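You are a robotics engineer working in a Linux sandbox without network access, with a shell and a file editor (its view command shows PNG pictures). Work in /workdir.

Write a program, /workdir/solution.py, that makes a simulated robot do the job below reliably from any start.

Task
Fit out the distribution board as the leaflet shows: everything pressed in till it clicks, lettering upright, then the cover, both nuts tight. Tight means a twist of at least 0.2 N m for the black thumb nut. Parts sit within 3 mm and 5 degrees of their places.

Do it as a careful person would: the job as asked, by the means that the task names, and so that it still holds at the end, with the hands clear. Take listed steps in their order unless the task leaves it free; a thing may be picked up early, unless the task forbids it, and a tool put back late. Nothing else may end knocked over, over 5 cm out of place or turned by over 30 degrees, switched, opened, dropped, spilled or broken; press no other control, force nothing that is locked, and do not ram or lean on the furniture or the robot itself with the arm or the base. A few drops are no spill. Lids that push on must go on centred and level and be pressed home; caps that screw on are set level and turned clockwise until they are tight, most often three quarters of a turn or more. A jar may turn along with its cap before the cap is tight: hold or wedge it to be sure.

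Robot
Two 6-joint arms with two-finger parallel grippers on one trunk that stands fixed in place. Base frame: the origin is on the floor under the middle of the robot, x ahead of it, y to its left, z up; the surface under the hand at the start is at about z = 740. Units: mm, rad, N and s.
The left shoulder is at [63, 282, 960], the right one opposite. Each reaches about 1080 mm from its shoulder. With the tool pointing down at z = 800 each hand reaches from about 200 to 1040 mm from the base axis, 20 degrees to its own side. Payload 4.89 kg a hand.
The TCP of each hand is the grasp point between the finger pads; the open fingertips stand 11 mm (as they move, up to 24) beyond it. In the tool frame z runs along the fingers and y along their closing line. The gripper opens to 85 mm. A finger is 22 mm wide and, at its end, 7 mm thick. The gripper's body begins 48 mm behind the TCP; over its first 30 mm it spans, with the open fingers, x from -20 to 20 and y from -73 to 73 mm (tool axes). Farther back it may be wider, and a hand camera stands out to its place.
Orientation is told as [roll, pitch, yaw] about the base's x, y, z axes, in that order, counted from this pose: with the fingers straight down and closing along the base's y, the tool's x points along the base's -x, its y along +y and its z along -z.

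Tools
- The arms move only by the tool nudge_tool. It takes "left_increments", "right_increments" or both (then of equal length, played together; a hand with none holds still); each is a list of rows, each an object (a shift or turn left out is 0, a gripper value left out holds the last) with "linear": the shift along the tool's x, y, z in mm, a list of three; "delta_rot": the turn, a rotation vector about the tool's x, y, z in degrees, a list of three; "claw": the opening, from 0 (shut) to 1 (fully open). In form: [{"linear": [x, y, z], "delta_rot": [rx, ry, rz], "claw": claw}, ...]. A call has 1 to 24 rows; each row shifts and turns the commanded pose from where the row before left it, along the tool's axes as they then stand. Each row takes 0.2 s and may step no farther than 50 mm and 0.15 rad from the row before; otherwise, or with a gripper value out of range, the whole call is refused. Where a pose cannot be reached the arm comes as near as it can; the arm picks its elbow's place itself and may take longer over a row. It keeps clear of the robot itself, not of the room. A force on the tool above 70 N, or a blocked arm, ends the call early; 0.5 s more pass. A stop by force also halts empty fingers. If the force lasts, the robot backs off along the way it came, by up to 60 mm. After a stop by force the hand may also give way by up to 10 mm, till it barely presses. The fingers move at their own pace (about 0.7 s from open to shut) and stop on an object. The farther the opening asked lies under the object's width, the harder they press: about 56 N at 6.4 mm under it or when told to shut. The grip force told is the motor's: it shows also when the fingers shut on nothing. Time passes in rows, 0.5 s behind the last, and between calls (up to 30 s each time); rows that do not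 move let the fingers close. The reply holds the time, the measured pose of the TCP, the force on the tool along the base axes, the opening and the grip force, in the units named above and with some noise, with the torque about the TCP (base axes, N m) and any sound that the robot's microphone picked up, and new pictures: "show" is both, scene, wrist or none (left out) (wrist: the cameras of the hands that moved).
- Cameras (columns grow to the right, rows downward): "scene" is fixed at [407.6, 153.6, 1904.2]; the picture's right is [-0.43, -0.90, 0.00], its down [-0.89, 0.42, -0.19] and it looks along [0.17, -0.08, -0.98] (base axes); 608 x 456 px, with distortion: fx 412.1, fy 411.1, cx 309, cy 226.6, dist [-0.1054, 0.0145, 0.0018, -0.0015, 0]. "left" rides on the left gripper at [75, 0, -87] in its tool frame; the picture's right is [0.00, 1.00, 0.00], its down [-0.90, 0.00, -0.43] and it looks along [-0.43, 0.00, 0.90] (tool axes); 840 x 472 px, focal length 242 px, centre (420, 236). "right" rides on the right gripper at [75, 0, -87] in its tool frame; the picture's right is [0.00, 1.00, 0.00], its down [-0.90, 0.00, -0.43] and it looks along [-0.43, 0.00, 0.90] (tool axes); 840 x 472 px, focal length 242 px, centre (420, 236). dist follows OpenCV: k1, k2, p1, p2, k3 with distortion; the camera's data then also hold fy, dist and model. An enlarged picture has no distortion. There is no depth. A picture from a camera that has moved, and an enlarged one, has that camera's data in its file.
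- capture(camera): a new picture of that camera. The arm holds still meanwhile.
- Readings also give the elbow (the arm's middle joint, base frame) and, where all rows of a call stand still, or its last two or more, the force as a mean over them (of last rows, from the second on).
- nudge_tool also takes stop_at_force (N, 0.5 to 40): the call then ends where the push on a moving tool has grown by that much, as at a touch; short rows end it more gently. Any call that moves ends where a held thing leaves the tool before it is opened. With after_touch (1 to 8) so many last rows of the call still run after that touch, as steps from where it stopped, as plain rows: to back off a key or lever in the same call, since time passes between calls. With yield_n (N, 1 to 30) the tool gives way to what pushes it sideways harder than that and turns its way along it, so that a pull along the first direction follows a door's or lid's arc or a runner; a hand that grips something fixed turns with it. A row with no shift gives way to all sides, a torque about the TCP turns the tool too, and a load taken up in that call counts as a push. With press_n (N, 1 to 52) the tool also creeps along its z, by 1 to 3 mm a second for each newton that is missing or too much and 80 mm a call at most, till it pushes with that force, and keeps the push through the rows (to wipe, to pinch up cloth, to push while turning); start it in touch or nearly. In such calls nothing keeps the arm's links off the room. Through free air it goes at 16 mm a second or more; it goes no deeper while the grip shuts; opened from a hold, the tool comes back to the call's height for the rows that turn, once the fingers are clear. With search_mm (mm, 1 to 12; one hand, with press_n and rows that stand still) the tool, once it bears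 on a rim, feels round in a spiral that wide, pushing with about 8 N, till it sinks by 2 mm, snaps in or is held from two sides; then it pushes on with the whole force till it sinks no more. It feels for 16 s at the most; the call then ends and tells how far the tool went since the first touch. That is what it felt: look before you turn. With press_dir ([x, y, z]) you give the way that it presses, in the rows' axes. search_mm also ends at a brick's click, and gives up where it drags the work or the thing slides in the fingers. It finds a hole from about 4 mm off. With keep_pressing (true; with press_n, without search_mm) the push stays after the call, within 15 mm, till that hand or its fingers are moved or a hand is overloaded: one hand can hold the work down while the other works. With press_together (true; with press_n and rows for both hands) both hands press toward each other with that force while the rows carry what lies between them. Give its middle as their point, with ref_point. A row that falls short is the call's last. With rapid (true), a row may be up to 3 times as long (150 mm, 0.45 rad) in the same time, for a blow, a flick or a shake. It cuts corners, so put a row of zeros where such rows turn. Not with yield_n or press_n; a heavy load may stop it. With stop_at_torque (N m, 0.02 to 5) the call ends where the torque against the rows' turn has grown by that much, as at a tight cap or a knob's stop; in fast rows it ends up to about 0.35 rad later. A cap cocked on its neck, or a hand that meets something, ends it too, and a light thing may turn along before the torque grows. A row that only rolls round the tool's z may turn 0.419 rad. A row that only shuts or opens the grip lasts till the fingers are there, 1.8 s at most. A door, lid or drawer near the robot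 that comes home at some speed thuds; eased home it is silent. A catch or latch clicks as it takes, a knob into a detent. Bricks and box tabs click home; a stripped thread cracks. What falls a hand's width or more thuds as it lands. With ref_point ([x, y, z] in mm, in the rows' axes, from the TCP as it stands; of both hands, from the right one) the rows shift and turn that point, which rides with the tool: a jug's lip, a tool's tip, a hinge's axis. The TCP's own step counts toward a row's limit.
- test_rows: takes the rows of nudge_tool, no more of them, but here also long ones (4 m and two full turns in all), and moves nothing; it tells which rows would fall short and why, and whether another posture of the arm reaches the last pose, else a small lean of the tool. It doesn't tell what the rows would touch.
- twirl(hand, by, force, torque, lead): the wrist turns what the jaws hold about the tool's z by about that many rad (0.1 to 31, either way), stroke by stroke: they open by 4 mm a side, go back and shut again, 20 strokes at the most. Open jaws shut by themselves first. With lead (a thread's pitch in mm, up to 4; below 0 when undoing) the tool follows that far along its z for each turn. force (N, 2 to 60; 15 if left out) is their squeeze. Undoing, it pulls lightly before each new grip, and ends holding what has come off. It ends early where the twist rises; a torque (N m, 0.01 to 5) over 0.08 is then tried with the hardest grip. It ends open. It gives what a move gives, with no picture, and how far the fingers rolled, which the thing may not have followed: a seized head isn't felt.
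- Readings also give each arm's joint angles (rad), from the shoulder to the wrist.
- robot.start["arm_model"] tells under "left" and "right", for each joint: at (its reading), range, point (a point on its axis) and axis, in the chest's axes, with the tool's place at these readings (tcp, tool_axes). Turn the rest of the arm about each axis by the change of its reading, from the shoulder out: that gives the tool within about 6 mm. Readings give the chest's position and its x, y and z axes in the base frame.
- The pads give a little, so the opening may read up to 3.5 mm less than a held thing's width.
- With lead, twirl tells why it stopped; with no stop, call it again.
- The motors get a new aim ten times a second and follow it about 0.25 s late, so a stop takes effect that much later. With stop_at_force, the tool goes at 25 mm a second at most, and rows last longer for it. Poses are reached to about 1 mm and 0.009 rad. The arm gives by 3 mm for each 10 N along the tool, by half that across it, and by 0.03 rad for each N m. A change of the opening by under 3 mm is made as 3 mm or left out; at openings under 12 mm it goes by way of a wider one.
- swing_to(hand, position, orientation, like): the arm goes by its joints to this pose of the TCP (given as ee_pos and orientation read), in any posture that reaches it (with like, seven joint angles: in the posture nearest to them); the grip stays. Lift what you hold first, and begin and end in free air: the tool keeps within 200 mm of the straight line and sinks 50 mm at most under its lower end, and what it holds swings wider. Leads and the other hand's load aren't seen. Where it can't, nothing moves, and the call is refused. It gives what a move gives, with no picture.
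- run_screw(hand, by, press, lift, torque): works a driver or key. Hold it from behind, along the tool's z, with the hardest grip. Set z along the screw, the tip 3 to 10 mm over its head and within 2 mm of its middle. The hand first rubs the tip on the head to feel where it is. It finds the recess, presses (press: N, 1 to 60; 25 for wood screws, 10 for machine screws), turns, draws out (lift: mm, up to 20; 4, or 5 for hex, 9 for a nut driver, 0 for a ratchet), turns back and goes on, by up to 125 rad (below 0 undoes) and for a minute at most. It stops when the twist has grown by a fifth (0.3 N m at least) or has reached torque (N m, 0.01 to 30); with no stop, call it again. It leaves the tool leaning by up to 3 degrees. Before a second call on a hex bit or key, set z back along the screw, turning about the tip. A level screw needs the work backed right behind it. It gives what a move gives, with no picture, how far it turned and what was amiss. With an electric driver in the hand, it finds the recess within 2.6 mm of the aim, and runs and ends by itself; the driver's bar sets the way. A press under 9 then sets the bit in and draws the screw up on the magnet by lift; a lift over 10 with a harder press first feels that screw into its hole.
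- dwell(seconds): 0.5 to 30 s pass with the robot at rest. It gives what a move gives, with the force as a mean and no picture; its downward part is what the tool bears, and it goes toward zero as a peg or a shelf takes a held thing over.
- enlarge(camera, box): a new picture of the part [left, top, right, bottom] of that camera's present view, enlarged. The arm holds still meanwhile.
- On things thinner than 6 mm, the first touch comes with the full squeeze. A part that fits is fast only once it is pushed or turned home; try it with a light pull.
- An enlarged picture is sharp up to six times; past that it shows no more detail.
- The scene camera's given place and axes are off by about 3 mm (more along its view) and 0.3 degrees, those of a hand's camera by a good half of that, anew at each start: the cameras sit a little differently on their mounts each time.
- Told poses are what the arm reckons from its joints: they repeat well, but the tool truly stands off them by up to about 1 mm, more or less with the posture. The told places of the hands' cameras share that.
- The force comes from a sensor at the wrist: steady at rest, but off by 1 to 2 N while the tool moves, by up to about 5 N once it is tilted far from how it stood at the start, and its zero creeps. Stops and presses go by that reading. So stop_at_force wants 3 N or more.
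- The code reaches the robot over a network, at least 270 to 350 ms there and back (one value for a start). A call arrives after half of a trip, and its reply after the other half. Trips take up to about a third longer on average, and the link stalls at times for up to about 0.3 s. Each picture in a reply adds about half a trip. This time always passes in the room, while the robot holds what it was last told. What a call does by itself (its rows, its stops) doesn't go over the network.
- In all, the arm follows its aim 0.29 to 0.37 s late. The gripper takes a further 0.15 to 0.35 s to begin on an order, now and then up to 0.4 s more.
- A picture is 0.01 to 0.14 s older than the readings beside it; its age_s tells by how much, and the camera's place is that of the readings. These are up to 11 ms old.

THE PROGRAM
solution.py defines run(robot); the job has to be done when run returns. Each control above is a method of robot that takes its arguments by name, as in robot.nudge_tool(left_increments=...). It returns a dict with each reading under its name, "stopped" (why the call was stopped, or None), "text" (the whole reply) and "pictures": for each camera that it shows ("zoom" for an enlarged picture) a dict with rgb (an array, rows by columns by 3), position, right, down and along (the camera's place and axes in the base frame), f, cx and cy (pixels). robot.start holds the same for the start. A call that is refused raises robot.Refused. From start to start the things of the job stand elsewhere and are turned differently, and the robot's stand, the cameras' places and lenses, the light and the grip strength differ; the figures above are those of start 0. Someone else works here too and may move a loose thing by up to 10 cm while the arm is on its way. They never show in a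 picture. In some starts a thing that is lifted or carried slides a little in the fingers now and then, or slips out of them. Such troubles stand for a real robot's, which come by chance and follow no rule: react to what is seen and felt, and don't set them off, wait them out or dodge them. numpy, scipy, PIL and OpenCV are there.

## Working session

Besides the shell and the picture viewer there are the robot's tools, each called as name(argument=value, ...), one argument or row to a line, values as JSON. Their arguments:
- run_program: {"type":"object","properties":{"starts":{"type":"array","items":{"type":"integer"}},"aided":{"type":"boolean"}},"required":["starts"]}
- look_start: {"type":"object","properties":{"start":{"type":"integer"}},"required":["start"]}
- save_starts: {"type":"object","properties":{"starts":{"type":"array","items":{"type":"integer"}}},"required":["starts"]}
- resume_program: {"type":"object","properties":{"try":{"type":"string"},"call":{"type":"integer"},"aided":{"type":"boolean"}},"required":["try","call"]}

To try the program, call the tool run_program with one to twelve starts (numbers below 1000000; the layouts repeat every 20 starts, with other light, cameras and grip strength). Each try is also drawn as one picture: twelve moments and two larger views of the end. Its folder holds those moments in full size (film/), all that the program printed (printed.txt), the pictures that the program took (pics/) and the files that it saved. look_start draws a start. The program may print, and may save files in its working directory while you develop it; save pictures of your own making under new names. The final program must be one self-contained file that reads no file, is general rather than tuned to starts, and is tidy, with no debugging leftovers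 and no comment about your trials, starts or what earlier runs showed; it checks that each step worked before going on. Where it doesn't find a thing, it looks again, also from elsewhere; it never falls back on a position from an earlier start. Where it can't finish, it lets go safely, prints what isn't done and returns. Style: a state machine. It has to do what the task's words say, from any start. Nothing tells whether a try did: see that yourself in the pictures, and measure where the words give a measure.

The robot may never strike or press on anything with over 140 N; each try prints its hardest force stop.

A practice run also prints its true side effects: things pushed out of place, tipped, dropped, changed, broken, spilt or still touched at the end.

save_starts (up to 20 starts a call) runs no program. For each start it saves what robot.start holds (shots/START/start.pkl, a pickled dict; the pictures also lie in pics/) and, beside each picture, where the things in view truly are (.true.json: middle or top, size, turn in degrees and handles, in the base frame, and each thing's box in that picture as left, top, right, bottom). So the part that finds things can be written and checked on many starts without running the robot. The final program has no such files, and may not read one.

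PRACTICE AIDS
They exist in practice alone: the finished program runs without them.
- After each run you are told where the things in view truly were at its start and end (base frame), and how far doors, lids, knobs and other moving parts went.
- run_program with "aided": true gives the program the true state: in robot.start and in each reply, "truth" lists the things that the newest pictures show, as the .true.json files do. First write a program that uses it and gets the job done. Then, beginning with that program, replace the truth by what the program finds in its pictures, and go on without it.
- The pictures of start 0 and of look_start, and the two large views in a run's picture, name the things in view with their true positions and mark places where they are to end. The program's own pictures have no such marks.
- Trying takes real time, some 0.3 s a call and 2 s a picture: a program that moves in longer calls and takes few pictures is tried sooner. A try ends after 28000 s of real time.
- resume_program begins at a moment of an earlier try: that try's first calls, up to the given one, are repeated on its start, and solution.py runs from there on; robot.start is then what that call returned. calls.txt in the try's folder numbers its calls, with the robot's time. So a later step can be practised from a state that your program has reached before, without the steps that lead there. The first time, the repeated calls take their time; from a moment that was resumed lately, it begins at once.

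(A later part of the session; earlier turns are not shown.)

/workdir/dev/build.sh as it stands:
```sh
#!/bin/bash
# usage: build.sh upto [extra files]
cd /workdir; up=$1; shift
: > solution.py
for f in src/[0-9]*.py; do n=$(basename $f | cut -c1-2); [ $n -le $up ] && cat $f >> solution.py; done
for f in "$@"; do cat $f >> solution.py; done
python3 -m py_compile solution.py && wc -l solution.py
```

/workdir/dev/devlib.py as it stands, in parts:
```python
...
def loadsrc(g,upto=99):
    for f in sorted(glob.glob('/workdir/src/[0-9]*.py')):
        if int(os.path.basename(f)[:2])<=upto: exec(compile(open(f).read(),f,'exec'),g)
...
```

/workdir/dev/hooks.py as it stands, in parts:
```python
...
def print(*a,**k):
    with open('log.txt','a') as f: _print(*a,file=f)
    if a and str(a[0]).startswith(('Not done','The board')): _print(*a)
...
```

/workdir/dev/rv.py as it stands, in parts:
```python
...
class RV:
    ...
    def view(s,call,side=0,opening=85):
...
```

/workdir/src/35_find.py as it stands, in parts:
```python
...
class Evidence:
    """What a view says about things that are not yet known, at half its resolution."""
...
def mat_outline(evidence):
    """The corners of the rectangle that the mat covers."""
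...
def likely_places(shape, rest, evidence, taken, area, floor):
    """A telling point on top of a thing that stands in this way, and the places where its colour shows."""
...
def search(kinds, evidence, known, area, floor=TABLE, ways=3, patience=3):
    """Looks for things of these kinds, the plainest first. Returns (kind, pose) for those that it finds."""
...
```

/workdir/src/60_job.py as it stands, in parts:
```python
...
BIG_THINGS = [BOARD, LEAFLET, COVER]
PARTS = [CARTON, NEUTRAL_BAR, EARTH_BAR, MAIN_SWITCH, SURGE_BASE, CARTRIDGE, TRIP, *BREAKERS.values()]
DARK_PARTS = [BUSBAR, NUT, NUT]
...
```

```bash
cd /workdir; cat dev/hooks.py dev/sum.py dev/rv.py dev/resume.py dev/mont.py; ls runs/011_start4 runs/011_start4/pics; cat runs/011_start4/log.txt | tail -30; cat runs/011_start4/calls.txt | tail
```

```text
# ---- development hooks (not part of the final program)
import time as _time, traceback as _tb, pickle as _pk
np.set_printoptions(suppress=True, precision=2, linewidth=200)
_print=print
def print(*a,**k):
    with open('log.txt','a') as f: _print(*a,file=f)
    if a and str(a[0]).startswith(('Not done','The board')): _print(*a)
def show(T): return f"{T[:3,3].round(2)} rot {np.degrees(rotvec(T[:3,:3])).round(2)}"
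_J=[None]; _n=[0]; _t0=_time.time(); _calls=[0]; _pics=[0]
def _dump(self,name):
    L=self.room.loose; m=self.move
    return dict(state=name,board=self.room.board,mat=self.room.mat,fitted=[(_kind_of(sh).name,s) for sh,s in self.room.fitted],
      loose=[(t.kind.name,t.T,t.lost,t.sure) for t in L],cal=[h.mount_error for h in self.hands],calls=_calls[0],
      thing=L.index(self.thing) if self.thing in L else None, seat=self.seat,
      order=[s.kind.name for s in self.steps] if self.steps else None,
      move=m and dict(m.__dict__,hand=self.hands.index(m.hand)), loads=[h.load and (h.load.G,h.load.width) for h in self.hands],
      hands=[(h.base,h.whole.camera,h.whole.f,h.whole.middle,h.whole.size,h.clicks) for h in self.hands],readings={k:v for k,v in self.hands[0].readings.items() if k not in('pictures','arm_model','truth')},
      counters={k:v for k,v in self.__dict__.items() if isinstance(v,(int,float))})
_KINDS={k.name:k for k in BIG_THINGS+PARTS+DARK_PARTS}
def _kind_of(sh): return next(k for k in _KINDS.values() if k.shape is sh)
def _wrap_state(name):
    f=getattr(Job,name)
    def g(self,*a):
        _J[0]=self
        try: _pk.dump(_dump(self,name),open('states.pkl','ab'))
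        except Exception as e: print('dump failed',e)
        print(f"== {name} [{self.thing.kind.name if self.thing else ''}] t={self.hands[0].readings['time']:.0f} call={_calls[0]} real={_time.time()-_t0:.0f}",flush=True)
        try: r=f(self,*a)
        except Exception as e:
            print('!! EXC',type(e).__name__,e,[f'{x.name}:{x.lineno}' for x in _tb.extract_tb(e.__traceback__) if x.name!='g'],flush=True); raise
        if name=='plan' and self.move:
            m=self.move;a=self.grasp_pose();b=m.target@m.G
            print(f"   move {self.thing.kind.name} at {self.thing.centre.round()} {m.hand.side} w{m.width:.0f}/{m.opening:.0f} tilt {angle(a[:3,2],-Z):.0f}>{angle(b[:3,2],-Z):.0f} twist {m.twist} cost {m.cost:.1f} tip {carry(m.G,tip(m.width)*Z).round(1)} to {'seat' if m.fitting else m.target[:2,3].round()}")
        if name in('survey','seek'): print('   ',[(t.kind.name,None if t.T is None else t.centre.round().astype(int).tolist(),round(float(t.T[2,2]),1) if t.T is not None else '') for t in self.room.loose if name=='survey' or t is self.thing],'LOST',[t.kind.name for t in self.room.loose if t.lost])
        if name=='read_leaflet' and self.steps: print('   ',[s.kind.name for s in self.steps[6:10]])
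        if name=='finish': print('\n'.join(['.'*150]*0))
        return r
    g.__name__=name
    setattr(Job,name,g)
for _s in 'survey read_leaflet choose seek identify plan approach grasp set_down put_aside bring insert lift_out press push screw verify after_drop back_off finish check'.split():
    if hasattr(Job,_s): _wrap_state(_s)
_note=Hand.note
def _note2(self,reply):
    _calls[0]+=1
    extra=[l for l in reply['text'].split('\n') if l and not l.startswith(('left_','right_','chest','time','left joints','right joints'))]
    if 'zoom' in (reply.get('pictures') or {}): _pics[0]+=1
    elif extra or _tb.extract_stack()[-3].name=='push': print('   >',_calls[0],self.side,np.array(reply[self.side+'_ee_pos']),'F',np.array(reply[self.side+'_contact_force']),'M',np.array(reply[self.side+'_ft_torque']),'w',reply[self.side+'_opening'],[e.replace('the force on the tool changed by as much as was asked; the commanded pose now lies on the row\'s line, as far along as the tool got','touch')[:420] for e in extra])
    return _note(self,reply)
Hand.note=_note2
_pic=Hand.picture
def _pic2(self,frame):
    v=_pic(self,frame);v.call=_calls[0]
    _pk.dump(dict(call=_calls[0],side=self.side,camera=v.camera,pose=self.pose,opening=self.opening,G=self.load and self.load.G),open('views.pkl','ab'));return v
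Hand.picture=_pic2
_fit=fit
def fit(shape,T,views,prior,windows=(3.0,1.5,0.8),others=()):
    r=_fit(shape,T,views,prior,windows,others)
    caller=_tb.extract_stack()[-2].name
    if caller=='see_load' and windows==(4,2): return r
    if caller in('refind','see_load','see_seat','verify','calibrate','read_leaflet') or (caller=='review' and r.quality<0.45 and r.count>40):
        T0=_J[0].move.hand.held_pose if caller=='see_load' else T
        print(f"   fit {caller} pic{_calls[0]} r{shape.radius:.0f} q {r.quality:.2f} n {r.count} moved {show(inverse(T0)@r.T)}")
        v=views[0];im=getattr(v,'_im',None)
        if im is None: im=v._im=v.rgb[:,:,::-1].copy()
        l=outline(v,shape,r.T,others)
        if len(l.points):
            for p,s in zip(l.place(r.T)[1],l.strong): cv2.circle(im,(int(p[0]*16),int(p[1]*16)),14,((0,0,255) if caller=='see_load' and len(windows)==3 and windows[0]==1.5 else (255,0,255)) if s else (0,255,255),-1,cv2.LINE_AA,4)
        cv2.imwrite(f'fit{_calls[0]:04d}.jpg',im,[1,85])
    return r
_height=Job.height;_lasth=[None]
def _h2(self):
    r=_height(self)
    if r<24 and r!=_lasth[0]: print('   height',show(inverse(self.room.board@self.seat)@self.move.hand.held_pose),'F',self.move.hand.reading('contact_force'))
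    _lasth[0]=r;return r
Job.height=_h2
_grip=Hand.grip
def _g2(self,o):
    _grip(self,o)
    if o==0: print('   gripped',self.opening,self.reading('grasp_force'),self.reading('contact_force'))
Hand.grip=_g2
_ms=mark_shows
def mark_shows(*a):
    r=_ms(*a)
    if r is not None: print('   mark',r)
    return r
def restore(S,robot=None):
    job=Job.__new__(Job);job.robot=robot;readings=dict(S['readings'])
    if robot: readings.update({k:v for k,v in robot.start.items() if k!='pictures'})
    job.hands=[]
    for i,side in enumerate(('left','right')):
        h=Hand.__new__(Hand);h.side,h.sign=side,1-2*i;h.robot,h.readings=robot,readings
        h.base,cam,f,mid,size,h.clicks=S['hands'][i]
        h.whole=View(dict(rgb=np.zeros((size[1],size[0],3),np.uint8),f=f,cx=mid[0]+.5,cy=mid[1]+.5),cam);h.mount_error=S['cal'][i];h.load=None;job.hands.append(h)
    room=job.room=Room();room.board,room.mat=S['board'],S['mat']
    for n,seat in S['fitted']:
        t=Thing(_KINDS[n]);room.loose.append(t);room.note_fitted(t,seat)
    room.loose=[Thing(_KINDS[n],T,lost,sure) for n,T,lost,sure in S['loose']]
    job.thing=None if S['thing'] is None else room.loose[S['thing']];job.seat=S['seat'];job.reason=None
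    job.move=S['move'] and Move(**dict(S['move'],hand=job.hands[S['move']['hand']]))
    for h,l in zip(job.hands,S['loads']):
        if l: h.load=Load(job.thing.kind.shape,*l)
    names=[n for n,_ in S['fitted']]+S['order']
    job.steps=leaflet_steps([next(c for c,k in BREAKERS.items() if k.name==n) for n in names[6:10]])[len(S['fitted']):]
    job.__dict__.update(S['counters']);_calls[0]=S['calls'];_J[0]=job
    return job
import sys,glob,re,os
# usage: sum.py run [-v]
for d in sorted(glob.glob(f'/workdir/runs/{sys.argv[1]}*'),key=lambda d:(d.split('_start')[0],int(d.split('start')[-1]))):
    f=d+'/log.txt' if os.path.exists(d+'/log.txt') else d+'/printed.txt'
    L=open(f).read().split('\n');out=[];cur=[];name=None;t=''
    AB=dict(survey='Sv',read_leaflet='',choose='',plan='',seek='SEEK',identify='i',approach='a',grasp='g',set_down='d',put_aside='ASIDE',bring='b',insert='n',lift_out='OUT',press='p',push='P',screw='s',verify='v',after_drop='DROP',back_off='BACK',finish='F')
    for l in L:
        m=re.match(r'== (\w+) \[(.*)\] t=(\d+) call=(\d+) real=(\d+)',l)
        if m:
            st,nm,t,c,real=m.groups()
            if st not in('choose','finish') and nm!=name:
                if cur: out.append((name,cur))
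                cur=[];name=nm
            a=AB.get(st,st.upper()); cur.append(f' {a}@{c} ' if len(a)>2 else a)
        elif l.startswith('!! EXC'): cur.append(f" <{l.split()[2]}:{'/'.join(re.findall(r'(\w+):',l)[:2])}>")
        elif 'heard: ' in l: cur.append({'snap':'*'}.get(h:=re.search(r'heard: (\w+)',l).group(1),f'({h})'))
    out.append((name,cur))
    s=[]
    for n,c in out:
        x=''.join(c)
        if '-v' in sys.argv or not re.fullmatch(r'Sv|i?(agd){0,3}agbn(p\*v|pv|sv|pvP\*v)F?',x): s.append(f'{n}: {x}')
    end=[l for l in L if l.startswith(('Not done','The board'))]
    print(os.path.basename(d),f't={t} real={real}',end[0][:110] if end else 'NO END '+open(d+'/printed.txt').read()[-300:],*['\n      '+x[:700] for x in s])
from devlib import *
loadsrc(globals(),55)
def rundir(run): return glob.glob(f'/workdir/runs/{run}*')[0]
def states(run):
    out=[];f=open(rundir(run)+'/states.pkl','rb')
    while True:
        try: out.append(pickle.load(f))
        except EOFError: return out
class RV:
    def __init__(s,run):
        d=rundir(run); s.d=d
        s.files=sorted(glob.glob(d+'/pics/*zoom.png'),key=lambda f:int(os.path.basename(f).split('_')[0]))
        calls=[l.split() for l in open(d+'/calls.txt')]
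        s.calls=[int(c[0]) for c in calls if c[3]=='enlarge']
        s.st=states(run)
        s.meta={}
        if os.path.exists(d+'/views.pkl'):
            f=open(d+'/views.pkl','rb')
            while True:
                try: m=pickle.load(f); s.meta[m['call']]=m
                except EOFError: break
            s.calls=sorted(s.meta)
    def state(s,call): return [x for x in s.st if x['calls']<call][-1]
    def view(s,call,side=0,opening=85):
        p=loadpic(s.files[s.calls.index(call)+len(s.files)-len(s.calls)])
        if call in s.meta:
            m=s.meta[call]; v=View(p,m['camera'],[(gripper_shape(round(m['opening'])),m['pose'])]); v.tool=m['pose']; v.meta=m; return v
        cam=camera_of(p); st=loadpic(s.d+f'/pics/000_{["left","right"][side]}.png')
        S=pickle.load(open('/workdir/shots/0/start.pkl','rb'));sd=['left','right'][side]
        mount=inverse(pose(S[sd+'_ee_pos'],Rotation.from_euler('xyz',S[sd+'_orientation']).as_matrix()@DOWN))@camera_of(S['pictures'][sd])
        tool=cam@inverse(mount)
        v=View(p,cam@s.st[-1]['cal'][side],[(gripper_shape(round(opening)),tool)]); v.tool=tool; return v
# usage: resume.py run call [state]  -> builds solution.py that goes on from that state
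import sys,base64,pickle,glob,subprocess,zlib
d=glob.glob(f'/workdir/runs/{sys.argv[1]}*')[0];f=open(d+'/states.pkl','rb');S=[]
while True:
    try: S.append(pickle.load(f))
    except EOFError: break
S=[s for s in S if s['calls']==int(sys.argv[2]) and (len(sys.argv)<4 or s['state']==sys.argv[3])][0]
open('/workdir/dev/_resume.py','w').write(f'''
import base64,zlib
_S=_pk.loads(zlib.decompress(base64.b64decode({base64.b64encode(zlib.compress(pickle.dumps(S)))!r})))
def run(robot):
    job=restore(_S,robot); job.run(getattr(job,_S['state']))
''')
print(d,S['state']);subprocess.run(['/workdir/dev/build.sh','99','dev/hooks.py','dev/_resume.py']+sys.argv[4:])
import sys,cv2,numpy as np,glob
# usage: mont.py out run cols id...
out,run,cols=sys.argv[1],sys.argv[2],int(sys.argv[3])
d=glob.glob(f'/workdir/runs/{run}*')[0]
ims=[]
for i in sys.argv[4:]:
    if i.startswith('p'): f=sorted(glob.glob(f'{d}/pics/{int(i[1:]):03d}_*.png'))[0]
    elif i.startswith('f'): f=sorted(glob.glob(f'{d}/film/*'))[int(i[1:])]
    else: f=f'{d}/fit{int(i):04d}.jpg'
    im=cv2.imread(f); w=min(1680//cols,im.shape[1]*2); im=cv2.resize(im,(w,int(w*472/840)),interpolation=cv2.INTER_AREA)
    cv2.putText(im,i,(5,20),0,0.7,(0,255,255),2); ims.append(im)
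while len(ims)%cols: ims.append(ims[0]*0)
cv2.imwrite(f'/workdir/pics/{out}.jpg',np.vstack([np.hstack(ims[i:i+cols]) for i in range(0,len(ims),cols)]),[1,90])
runs/011_start4:
calls.txt
film
film.png
fit0003.jpg
fit0013.jpg
log.txt
pics
printed.txt
solution.py
states.pkl
views.pkl

runs/011_start4/pics:
000_left.json
000_left.png
000_right.json
000_right.png
000_scene.json
000_scene.png
003_zoom.json
003_zoom.png
004_zoom.json
004_zoom.png
007_zoom.json
007_zoom.png
010_zoom.json
010_zoom.png
012_zoom.json
012_zoom.png
016_zoom.json
016_zoom.png
017_zoom.json
017_zoom.png
020_zoom.json
020_zoom.png
022_zoom.json
022_zoom.png
025_zoom.json
025_zoom.png
027_zoom.json
027_zoom.png
== survey [] t=0 call=0 real=0
   fit calibrate pic3 r54 q 0.90 n 215 moved [-0.07 -0.32 -0.15] rot [ 0.31 -0.03 -0.23]
   fit calibrate pic13 r54 q 0.90 n 215 moved [-1.06 -0.72 -0.46] rot [ 0.05  0.02 -0.09]
13 20.3 s enlarge
14 20.9 s enlarge
15 23.7 s nudge_tool
16 24.0 s enlarge
17 26.6 s nudge_tool
18 27.0 s enlarge
19 30.6 s nudge_tool
20 31.1 s enlarge
21 35.1 s nudge_tool
22 35.4 s enlarge
```

```bash
cd /workdir/dev; cat devlib.py; cat > t.py <<'E'
import sys,resource,time
from rv import *
loadsrc(globals(),99)
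r=RV(sys.argv[1])
print(r.calls)
calls=[c for c in r.calls[:11]]
views=[r.view(c) for c in calls]
views=[v for v in views if v.f<500 or v is views[-1]]
print([round(v.f) for v in views])
def mem(): return resource.getrusage(resource.RUSAGE_SELF).ru_maxrss/1024
t0=time.time()
_g=guesses
def guesses(shape,rest,evidence,*a):
    m=mem();t=time.time();out=_g(shape,rest,evidence,*a)
    if mem()>m+20 or time.time()-t>1.5: print('  guess',round(shape.radius),len(out),mem(),round(time.time()-t,1),len(likely_places(shape,rest,evidence,*a)[1]),flush=True)
    return out
ev=[Evidence(v) for v in views]; mat=mat_outline(ev); print(mat,mem())
found=search(BIG_THINGS,ev,[],mat); print([k.name for k,_ in found],mem(),time.time()-t0)
known=[(k.shape,T) for k,T in found]
ev=[Evidence(v,known) for v in views]
for g in (PARTS,DARK_PARTS):
    f=search(g,ev,known,mat); known+=[(k.shape,T) for k,T in f]; print([k.name for k,_ in f],mem(),time.time()-t0)
E
export OMP_NUM_THREADS=1 OPENBLAS_NUM_THREADS=1; timeout 250 python3 t.py 011_start4 & timeout 250 python3 t.py 011_start14 > b.txt 2>&1; wait; cat b.txt
```

```text
import glob,json,os,pickle,sys,time
import cv2,numpy as np
def loadsrc(g,upto=99):
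    for f in sorted(glob.glob('/workdir/src/[0-9]*.py')):
        if int(os.path.basename(f)[:2])<=upto: exec(compile(open(f).read(),f,'exec'),g)
def loadpic(f):
    p=json.load(open(f[:-4]+'.json')); p={k:(np.array(v) if isinstance(v,list) else v) for k,v in p.items()}
    p['rgb']=cv2.imread(f)[:,:,::-1].copy(); p['file']=f; return p
def zooms(d): return [loadpic(f) for f in sorted(glob.glob(d+'/pics/*zoom.png'))]
def truth(i):
    seen={}
    for c in ['scene','left','right']:
        for t in json.load(open(f'/workdir/shots/{i}/pics/000_{c}.true.json'))['things']:
            seen[(t['name'],tuple(t['centre']))]=t
    return list(seen.values())
def draw(g,view,things,im=None,k=1,col=(255,0,255)):
    if im is None: im=cv2.resize(view.rgb[:,:,::-1],None,fx=k,fy=k,interpolation=cv2.INTER_CUBIC)
    for j,(sh,T) in enumerate(things):
        l=g['outline'](view,sh,T,[t for i,t in enumerate(things) if i!=j])
        if len(l.points)==0: continue
        for p,s in zip(l.place(T)[1],l.strong):
            q=((p+0.5)*k-0.5)*16
            cv2.circle(im,(int(q[0]),int(q[1])),16,col if s else (0,255,255),-1,cv2.LINE_AA,4)
    return im
def montage(ims,cols,out,sc=1):
    if sc!=1: ims=[cv2.resize(i,None,fx=sc,fy=sc,interpolation=cv2.INTER_AREA) for i in ims]
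    h=max(i.shape[0] for i in ims);w=max(i.shape[1] for i in ims)
    M=np.zeros((-(-len(ims)//cols)*h,cols*w,3),np.uint8)
    for k,i in enumerate(ims): M[k//cols*h:k//cols*h+i.shape[0],k%cols*w:k%cols*w+i.shape[1]]=i
    cv2.imwrite(out,M)
np.set_printoptions(suppress=True,precision=2,linewidth=170)
[3, 4, 6, 8, 10, 13, 14, 16, 18, 20, 22]
[362, 362, 362, 362, 362, 362, 362, 362, 483]
[[ 335. -630.]
 [1080.  495.]] 290.98828125
  guess 151 4 333.48828125 0.4 1265
['leaflet', 'board', 'cover'] 370.78515625 5.666247129440308
['earth leakage trip', 'main switch', 'green breaker', 'yellow breaker', 'red breaker', 'blue breaker', 'surge cartridge', 'neutral bar', 'carton', 'earth bar', 'surge base'] 476.66015625 17.62456488609314
['comb busbar', 'thumb nut', 'thumb nut'] 476.66015625 18.711747407913208
[3, 4, 6, 8, 10, 13, 14, 16, 18, 20, 22]
[362, 362, 362, 362, 362, 362, 362, 362, 483]
[[ 365. -560.]
 [1125.  590.]] 291.046875
  guess 263 3 316.8828125 0.3 1140
['board', 'leaflet', 'cover'] 367.8046875 4.340174674987793
['red breaker', 'yellow breaker', 'main switch', 'blue breaker', 'surge base', 'carton', 'earth leakage trip', 'green breaker', 'neutral bar', 'surge cartridge', 'earth bar'] 463.0546875 13.084816217422485
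['comb busbar', 'thumb nut', 'thumb nut'] 463.0546875 14.274420261383057
```

```bash
free -m; cat /sys/fs/cgroup/memory.max /sys/fs/cgroup/memory.peak /sys/fs/cgroup/memory.events 2>/dev/null; cat /sys/fs/cgroup/memory/memory.limit_in_bytes /sys/fs/cgroup/memory/memory.failcnt /sys/fs/cgroup/memory/memory.oom_control 2>/dev/null; dmesg 2>/dev/null | tail -20; nproc; cd /workdir; grep -h "== " runs/011_start3/log.txt | head -5; ls -la --time-style=full-iso runs/011_start4 runs/011_start14 | head -30
```

```text
               total        used        free      shared  buff/cache   available
Mem:            3984         348        3526          13         340        3636
Swap:              0           0           0
9223372036854771712
0
oom_kill_disable 0
under_oom 0
oom_kill 0
2
== survey [] t=0 call=0 real=0
== read_leaflet [] t=34 call=22 real=184
== choose [] t=34 call=24 real=199
== plan [neutral bar] t=34 call=24 real=199
== approach [neutral bar] t=34 call=24 real=202
runs/011_start14:
total 1764
drwxr-xr-x  4 agent agent    4096 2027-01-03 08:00:42.511920879 +0000 .
drwxr-xr-x 43 agent agent    4096 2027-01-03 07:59:42.307918339 +0000 ..
-rw-r--r--  1 agent agent     414 1970-01-01 00:00:00.000000000 +0000 calls.txt
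drwxr-xr-x  2 agent agent    4096 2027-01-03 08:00:42.215920866 +0000 film
-rw-r--r--  1 agent agent 1537182 1970-01-01 00:00:00.000000000 +0000 film.png
-rw-r--r--  1 agent agent   62227 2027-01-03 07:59:17.620451567 +0000 fit0003.jpg
-rw-r--r--  1 agent agent   58460 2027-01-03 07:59:48.310356418 +0000 fit0013.jpg
-rw-r--r--  1 agent agent     210 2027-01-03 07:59:48.299918592 +0000 log.txt
drwxr-xr-x  2 agent agent    4096 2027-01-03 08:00:00.857901483 +0000 pics
-rw-r--r--  1 agent agent       0 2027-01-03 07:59:10.967885539 +0000 printed.txt
-rw-r--r--  1 agent agent  101150 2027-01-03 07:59:07.968332483 +0000 solution.py
-rw-r--r--  1 agent agent    3038 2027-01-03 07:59:11.450630104 +0000 states.pkl
-rw-r--r--  1 agent agent    5561 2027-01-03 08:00:00.911919124 +0000 views.pkl

runs/011_start4:
total 1740
drwxr-xr-x  4 agent agent    4096 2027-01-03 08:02:05.431924376 +0000 .
drwxr-xr-x 43 agent agent    4096 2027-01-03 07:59:42.307918339 +0000 ..
-rw-r--r--  1 agent agent     414 1970-01-01 00:00:00.000000000 +0000 calls.txt
drwxr-xr-x  2 agent agent    4096 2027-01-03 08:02:05.091924362 +0000 film
-rw-r--r--  1 agent agent 1489604 1970-01-01 00:00:00.000000000 +0000 film.png
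-rw-r--r--  1 agent agent   79952 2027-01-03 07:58:54.265029372 +0000 fit0003.jpg
-rw-r--r--  1 agent agent   69279 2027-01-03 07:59:17.489589413 +0000 fit0013.jpg
-rw-r--r--  1 agent agent     210 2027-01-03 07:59:17.483917292 +0000 log.txt
drwxr-xr-x  2 agent agent    4096 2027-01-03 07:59:46.630557316 +0000 pics
-rw-r--r--  1 agent agent       0 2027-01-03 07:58:49.020913041 +0000 printed.txt
-rw-r--r--  1 agent agent  101150 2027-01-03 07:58:48.688481523 +0000 solution.py
-rw-r--r--  1 agent agent    3029 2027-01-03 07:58:49.431402794 +0000 states.pkl
```

```bash
cd /workdir; awk '/== choose \[cover\]/{f=1} f' runs/011_start9/log.txt | cut -c1-260 | sed -n 1,150p | grep -v "^== choose" | head -130
```

```text
== plan [thumb nut] t=1131 call=578 real=1097
   move thumb nut at [518.  -1. 748.] right w25/39 tilt 0>0 twist 0.0 cost 0.7 tip [-0.   0.   4.5] to seat
== approach [thumb nut] t=1131 call=578 real=1098
   fit refind pic580 r15 q 0.86 n 149 moved [-0.48  0.42 -0.15] rot [ 0.03 -0.01  0.58]
== grasp [thumb nut] t=1135 call=580 real=1101
   gripped 25.6 54.0 [-0.5  0.5  0.9]
== bring [thumb nut] t=1152 call=588 real=1111
   fit see_load pic592 r15 q 0.76 n 134 moved [-0.23  0.04  0.16] rot [-0.02 -0.01  0.  ]
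   fit see_load pic592 r15 q 0.75 n 136 moved [-0.1  -0.2  -0.04] rot [-1.36 -0.75  0.  ]
   fit see_seat pic592 r178 q 0.81 n 359 moved [-0.2   0.27 -0.25] rot [-0.11  0.1   0.08]
== insert [thumb nut] t=1157 call=592 real=1118
   fit see_load pic595 r15 q 0.80 n 132 moved [ 0.01 -0.02 -0.04] rot [-0.01 -0.    0.  ]
   fit see_seat pic595 r178 q 0.79 n 316 moved [0.07 0.11 0.16] rot [-0.    0.07  0.01]
   height [ 0.04 -0.36 13.14] rot [-0.5   0.03  0.33] F [-0.2  0.1  0. ]
   height [-0.49  0.28  5.34] rot [-0.45 -0.07  0.33] F [0.9 1.6 1. ]
== screw [thumb nut] t=1170 call=599 real=1132
   > 600 right [639.3  57.1 848.1] F [-0.2  0.1  0.2] M [ 0.02 -0.04  0.03] w 38.0 ['fingers rolled: 18.326', 'strokes: 7']
   > 601 right [639.4  57.6 846. ] F [-0.5 -0.1  0. ] M [ 0.05 -0.08  0.02] w 38.0 ['fingers rolled: 15.708', 'strokes: 6']
   > 602 right [639.5  57.4 845.7] F [ 0.1 -0.3 -0.6] M [0.05 0.01 0.01] w 38.0 ['fingers rolled: 3.491', 'strokes: 4', 'stopped: the twist at the wrist rose to the torque asked for']
== verify [thumb nut] t=1340 call=602 real=1281
   fit verify pic606 r178 q 0.85 n 391 moved [-0.28 -0.02 -0.15] rot [ 0.04 -0.18 -0.02]
   fit verify pic606 r15 q 0.76 n 158 moved [ 0.13  0.24 -0.46] rot [-0.33 -1.36  0.1 ]
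== plan [thumb nut] t=1346 call=606 real=1286
   move thumb nut at [ 841. -280.  748.] right w25/39 tilt 0>0 twist 0.0 cost 0.2 tip [0.  0.  4.5] to seat
== approach [thumb nut] t=1346 call=606 real=1287
   fit refind pic608 r15 q 0.76 n 159 moved [ 0.07  0.06 -0.07] rot [ 0.01  0.07 -1.75]
== grasp [thumb nut] t=1351 call=608 real=1290
   gripped 25.6 54.0 [-0.6 -0.1  0.7]
== bring [thumb nut] t=1370 call=618 real=1302
   fit see_load pic622 r15 q 0.84 n 138 moved [-0.24  0.48 -0.43] rot [ 0.01  0.02 -0.  ]
   fit see_seat pic622 r178 q 0.81 n 279 moved [-0.4  -0.56  0.17] rot [0.01 0.24 0.08]
== insert [thumb nut] t=1375 call=622 real=1308
   fit see_load pic625 r15 q 0.85 n 138 moved [0.45 0.37 0.12] rot [ 0.    0.03 -0.  ]
   fit see_seat pic625 r178 q 0.81 n 253 moved [ 0.1   0.18 -0.04] rot [0.03 0.05 0.  ]
   height [ 0.34 -0.46 12.47] rot [-0.19  0.16 -0.18] F [-0.1  0.   0.3]
   > 631 right [ 638.2 -138.6  854.6] F [-0.3 -0.2  1. ] M [ 0.07 -0.05  0.04] w 25.6 ['stopped in row 7 (right hand): touch']
   height [ 0.26 -0.52 10.97] rot [-0.19  0.16 -0.18] F [-0.3 -0.2  1. ]
== screw [thumb nut] t=1390 call=631 real=1321
   > 632 right [ 642.8 -144.2  857.6] F [-0.6 -0.4  0.1] M [ 0.08 -0.09  0.02] w 16.4 ['fingers rolled: 2.443', 'strokes: 2', 'stopped: the grip shut on nothing']
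== verify [thumb nut] t=1412 call=632 real=1341
   fit verify pic636 r178 q 0.88 n 322 moved [-0.   -0.15  0.38] rot [ 0.05 -0.03 -0.1 ]
   fit verify pic636 r15 q 0.06 n 158 moved [0.72 0.98 0.46] rot [-0.16  0.09  0.02]
== plan [thumb nut] t=1418 call=636 real=1348
   move thumb nut at [ 639. -138.  835.] right w25/39 tilt 0>0 twist 0.0 cost 0.3 tip [0.  0.  4.5] to seat
== approach [thumb nut] t=1418 call=636 real=1348
   fit refind pic638 r15 q 0.09 n 159 moved [ 3.68 -3.55  0.08] rot [-0.02  0.01  0.34]
== seek [thumb nut] t=1422 call=638 real=1351
    [('thumb nut', [754, -255, 748], 1.0)] LOST []
== plan [thumb nut] t=1427 call=642 real=1356
   move thumb nut at [ 754. -255.  748.] right w25/39 tilt 0>0 twist 0.0 cost 0.2 tip [0.  0.  4.5] to seat
== approach [thumb nut] t=1427 call=642 real=1356
   fit refind pic644 r15 q 0.50 n 154 moved [-0.21 -1.07  0.04] rot [ 0.02 -0.01 -1.92]
== seek [thumb nut] t=1432 call=644 real=1360
    [('thumb nut', [755, -256, 748], 1.0)] LOST []
== plan [thumb nut] t=1439 call=648 real=1366
   move thumb nut at [ 755. -256.  748.] right w25/39 tilt 0>0 twist 0.0 cost 0.2 tip [-0.   0.   4.5] to seat
== approach [thumb nut] t=1439 call=648 real=1366
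   fit refind pic650 r15 q 0.56 n 159 moved [ 0.87 -1.    0.08] rot [-0.05  0.   -0.74]
== grasp [thumb nut] t=1445 call=650 real=1370
   gripped 25.2 54.0 [-0.2 -0.4  0.7]
== bring [thumb nut] t=1464 call=660 real=1382
   fit see_load pic664 r15 q 0.40 n 114 moved [-0.19  0.   -0.06] rot [0. 0. 0.]
   fit see_load pic664 r15 q 0.64 n 116 moved [-0.41 -0.08 -2.86] rot [-5.13 -9.06  0.01]
   fit see_seat pic664 r178 q 0.81 n 271 moved [-0.17 -0.14  0.07] rot [-0.02  0.02  0.01]
== insert [thumb nut] t=1469 call=664 real=1389
   height [-0.83 -0.21 23.81] rot [-5.09 -9.04  0.05] F [ 0.  -0.6 -0.4]
   fit see_load pic667 r15 q 0.64 n 121 moved [ 0.05 -0.22  0.02] rot [ 0.02  0.01 -0.  ]
   fit see_load pic667 r15 q 0.66 n 117 moved [ 1.35 -1.04  1.29] rot [-0.33 -0.59  0.  ]
   fit see_seat pic667 r178 q 0.92 n 199 moved [ 0.08 -0.12 -0.22] rot [-0.1  -0.07  0.04]
   height [-0.64 -0.15 13.77] rot [-0.13  0.21 -0.32] F [-0.4 -0.9  0.9]
   > 673 right [ 633.5 -137.4  854.5] F [-0.8 -0.5  0.5] M [ 0.1  -0.1   0.05] w 25.2 ['stopped in row 9 (right hand): touch']
   height [-0.03 -0.66  7.86] rot [-0.23  0.26 -0.3 ] F [-0.8 -0.5  0.5]
== screw [thumb nut] t=1485 call=673 real=1405
   > 674 right [ 632.7 -137.4  862.1] F [-0.7 -0.9  0.8] M [ 0.14 -0.12  0.06] w 0.0 ['fingers rolled: 3.683', 'strokes: 3', 'stopped: the grip shut on nothing']
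== verify [thumb nut] t=1516 call=674 real=1430
   fit verify pic678 r178 q 0.79 n 340 moved [0.28 0.01 0.26] rot [ 0.05 -0.01 -0.07]
   fit verify pic678 r15 q 0.53 n 142 moved [-0.42 -0.99  2.58] rot [-0.34 -0.07 -0.03]
== plan [thumb nut] t=1522 call=678 real=1435
   move thumb nut at [ 639. -136.  826.] right w25/39 tilt 1>0 twist 0.0 cost 0.3 tip [-0.   0.   4.5] to seat
== approach [thumb nut] t=1522 call=678 real=1436
   fit refind pic680 r15 q 0.55 n 147 moved [ 0.19 -0.4   0.07] rot [ 0.04  0.01 -0.03]
== grasp [thumb nut] t=1525 call=680 real=1438
   gripped 26.0 54.3 [-0.4 -2.4  0.6]
   > 688 right [ 639.2 -136.9  877.1] F [0.1 0.1 0.1] M [0.01 0.   0.04] w 0.0 ['stopped in row 3 (right hand): the held thing left the tool; the commanded pose is now the measured one']
!! EXC Dropped  ['grasp:1786', 'go:1080', 'follow:1073', 'send:1066', '_note2:2040', 'note:1062']
== after_drop [thumb nut] t=1542 call=688 real=1449
== seek [thumb nut] t=1544 call=689 real=1450
    [('thumb nut', None, '')] LOST ['thumb nut']
== survey [thumb nut] t=1564 call=698 real=1467
    [('leaflet', [971, -77, 872], 1.0), ('carton', [1015, 440, 764], 1.0), ('thumb nut', None, '')] LOST ['thumb nut']
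== survey [thumb nut] t=1600 call=718 real=1496
    [('leaflet', [971, -77, 872], 1.0), ('carton', [1015, 440, 764], 1.0), ('thumb nut', [1094, -528, 752], -0.0)] LOST []
== plan [thumb nut] t=1640 call=738 real=1527
   move thumb nut at [1094. -528.  752.] right w25/39 tilt 41>41 twist 0 cost 18.1 tip [-0.  -1.2 16.3] to [ 560. -506.]
== approach [thumb nut] t=1640 call=738 real=1529
   fit refind pic740 r15 q 0.57 n 136 moved [ 0.96  0.26 -1.68] rot [ 0.25 -1.85  0.  ]
== grasp [thumb nut] t=1652 call=740 real=1535
   gripped 0.0 39.8 [-1.8 -1.6  1.5]
!! EXC Blocked  ['grasp:1782']
== back_off [thumb nut] t=1669 call=749 real=1545
== seek [thumb nut] t=1672 call=750 real=1547
    [('thumb nut', None, '')] LOST ['thumb nut']
== survey [thumb nut] t=1694 call=757 real=1574
    [('leaflet', [971, -77, 872], 1.0), ('carton', [1015, 440, 764], 1.0), ('thumb nut', None, '')] LOST ['thumb nut']
== survey [thumb nut] t=1741 call=778 real=1606
    [('leaflet', [971, -77, 872], 1.0), ('carton', [1015, 440, 764], 1.0), ('thumb nut', None, '')] LOST ['thumb nut']
== finish [thumb nut] t=1782 call=798 real=1636
Not done, because the thumb nut could not be fitted. Still to fit: thumb nut.
```

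```bash
cd /workdir/dev; python3 mont.py a 011_start9 2 595 625 636 650 667 678
```

```text
(no output)
```

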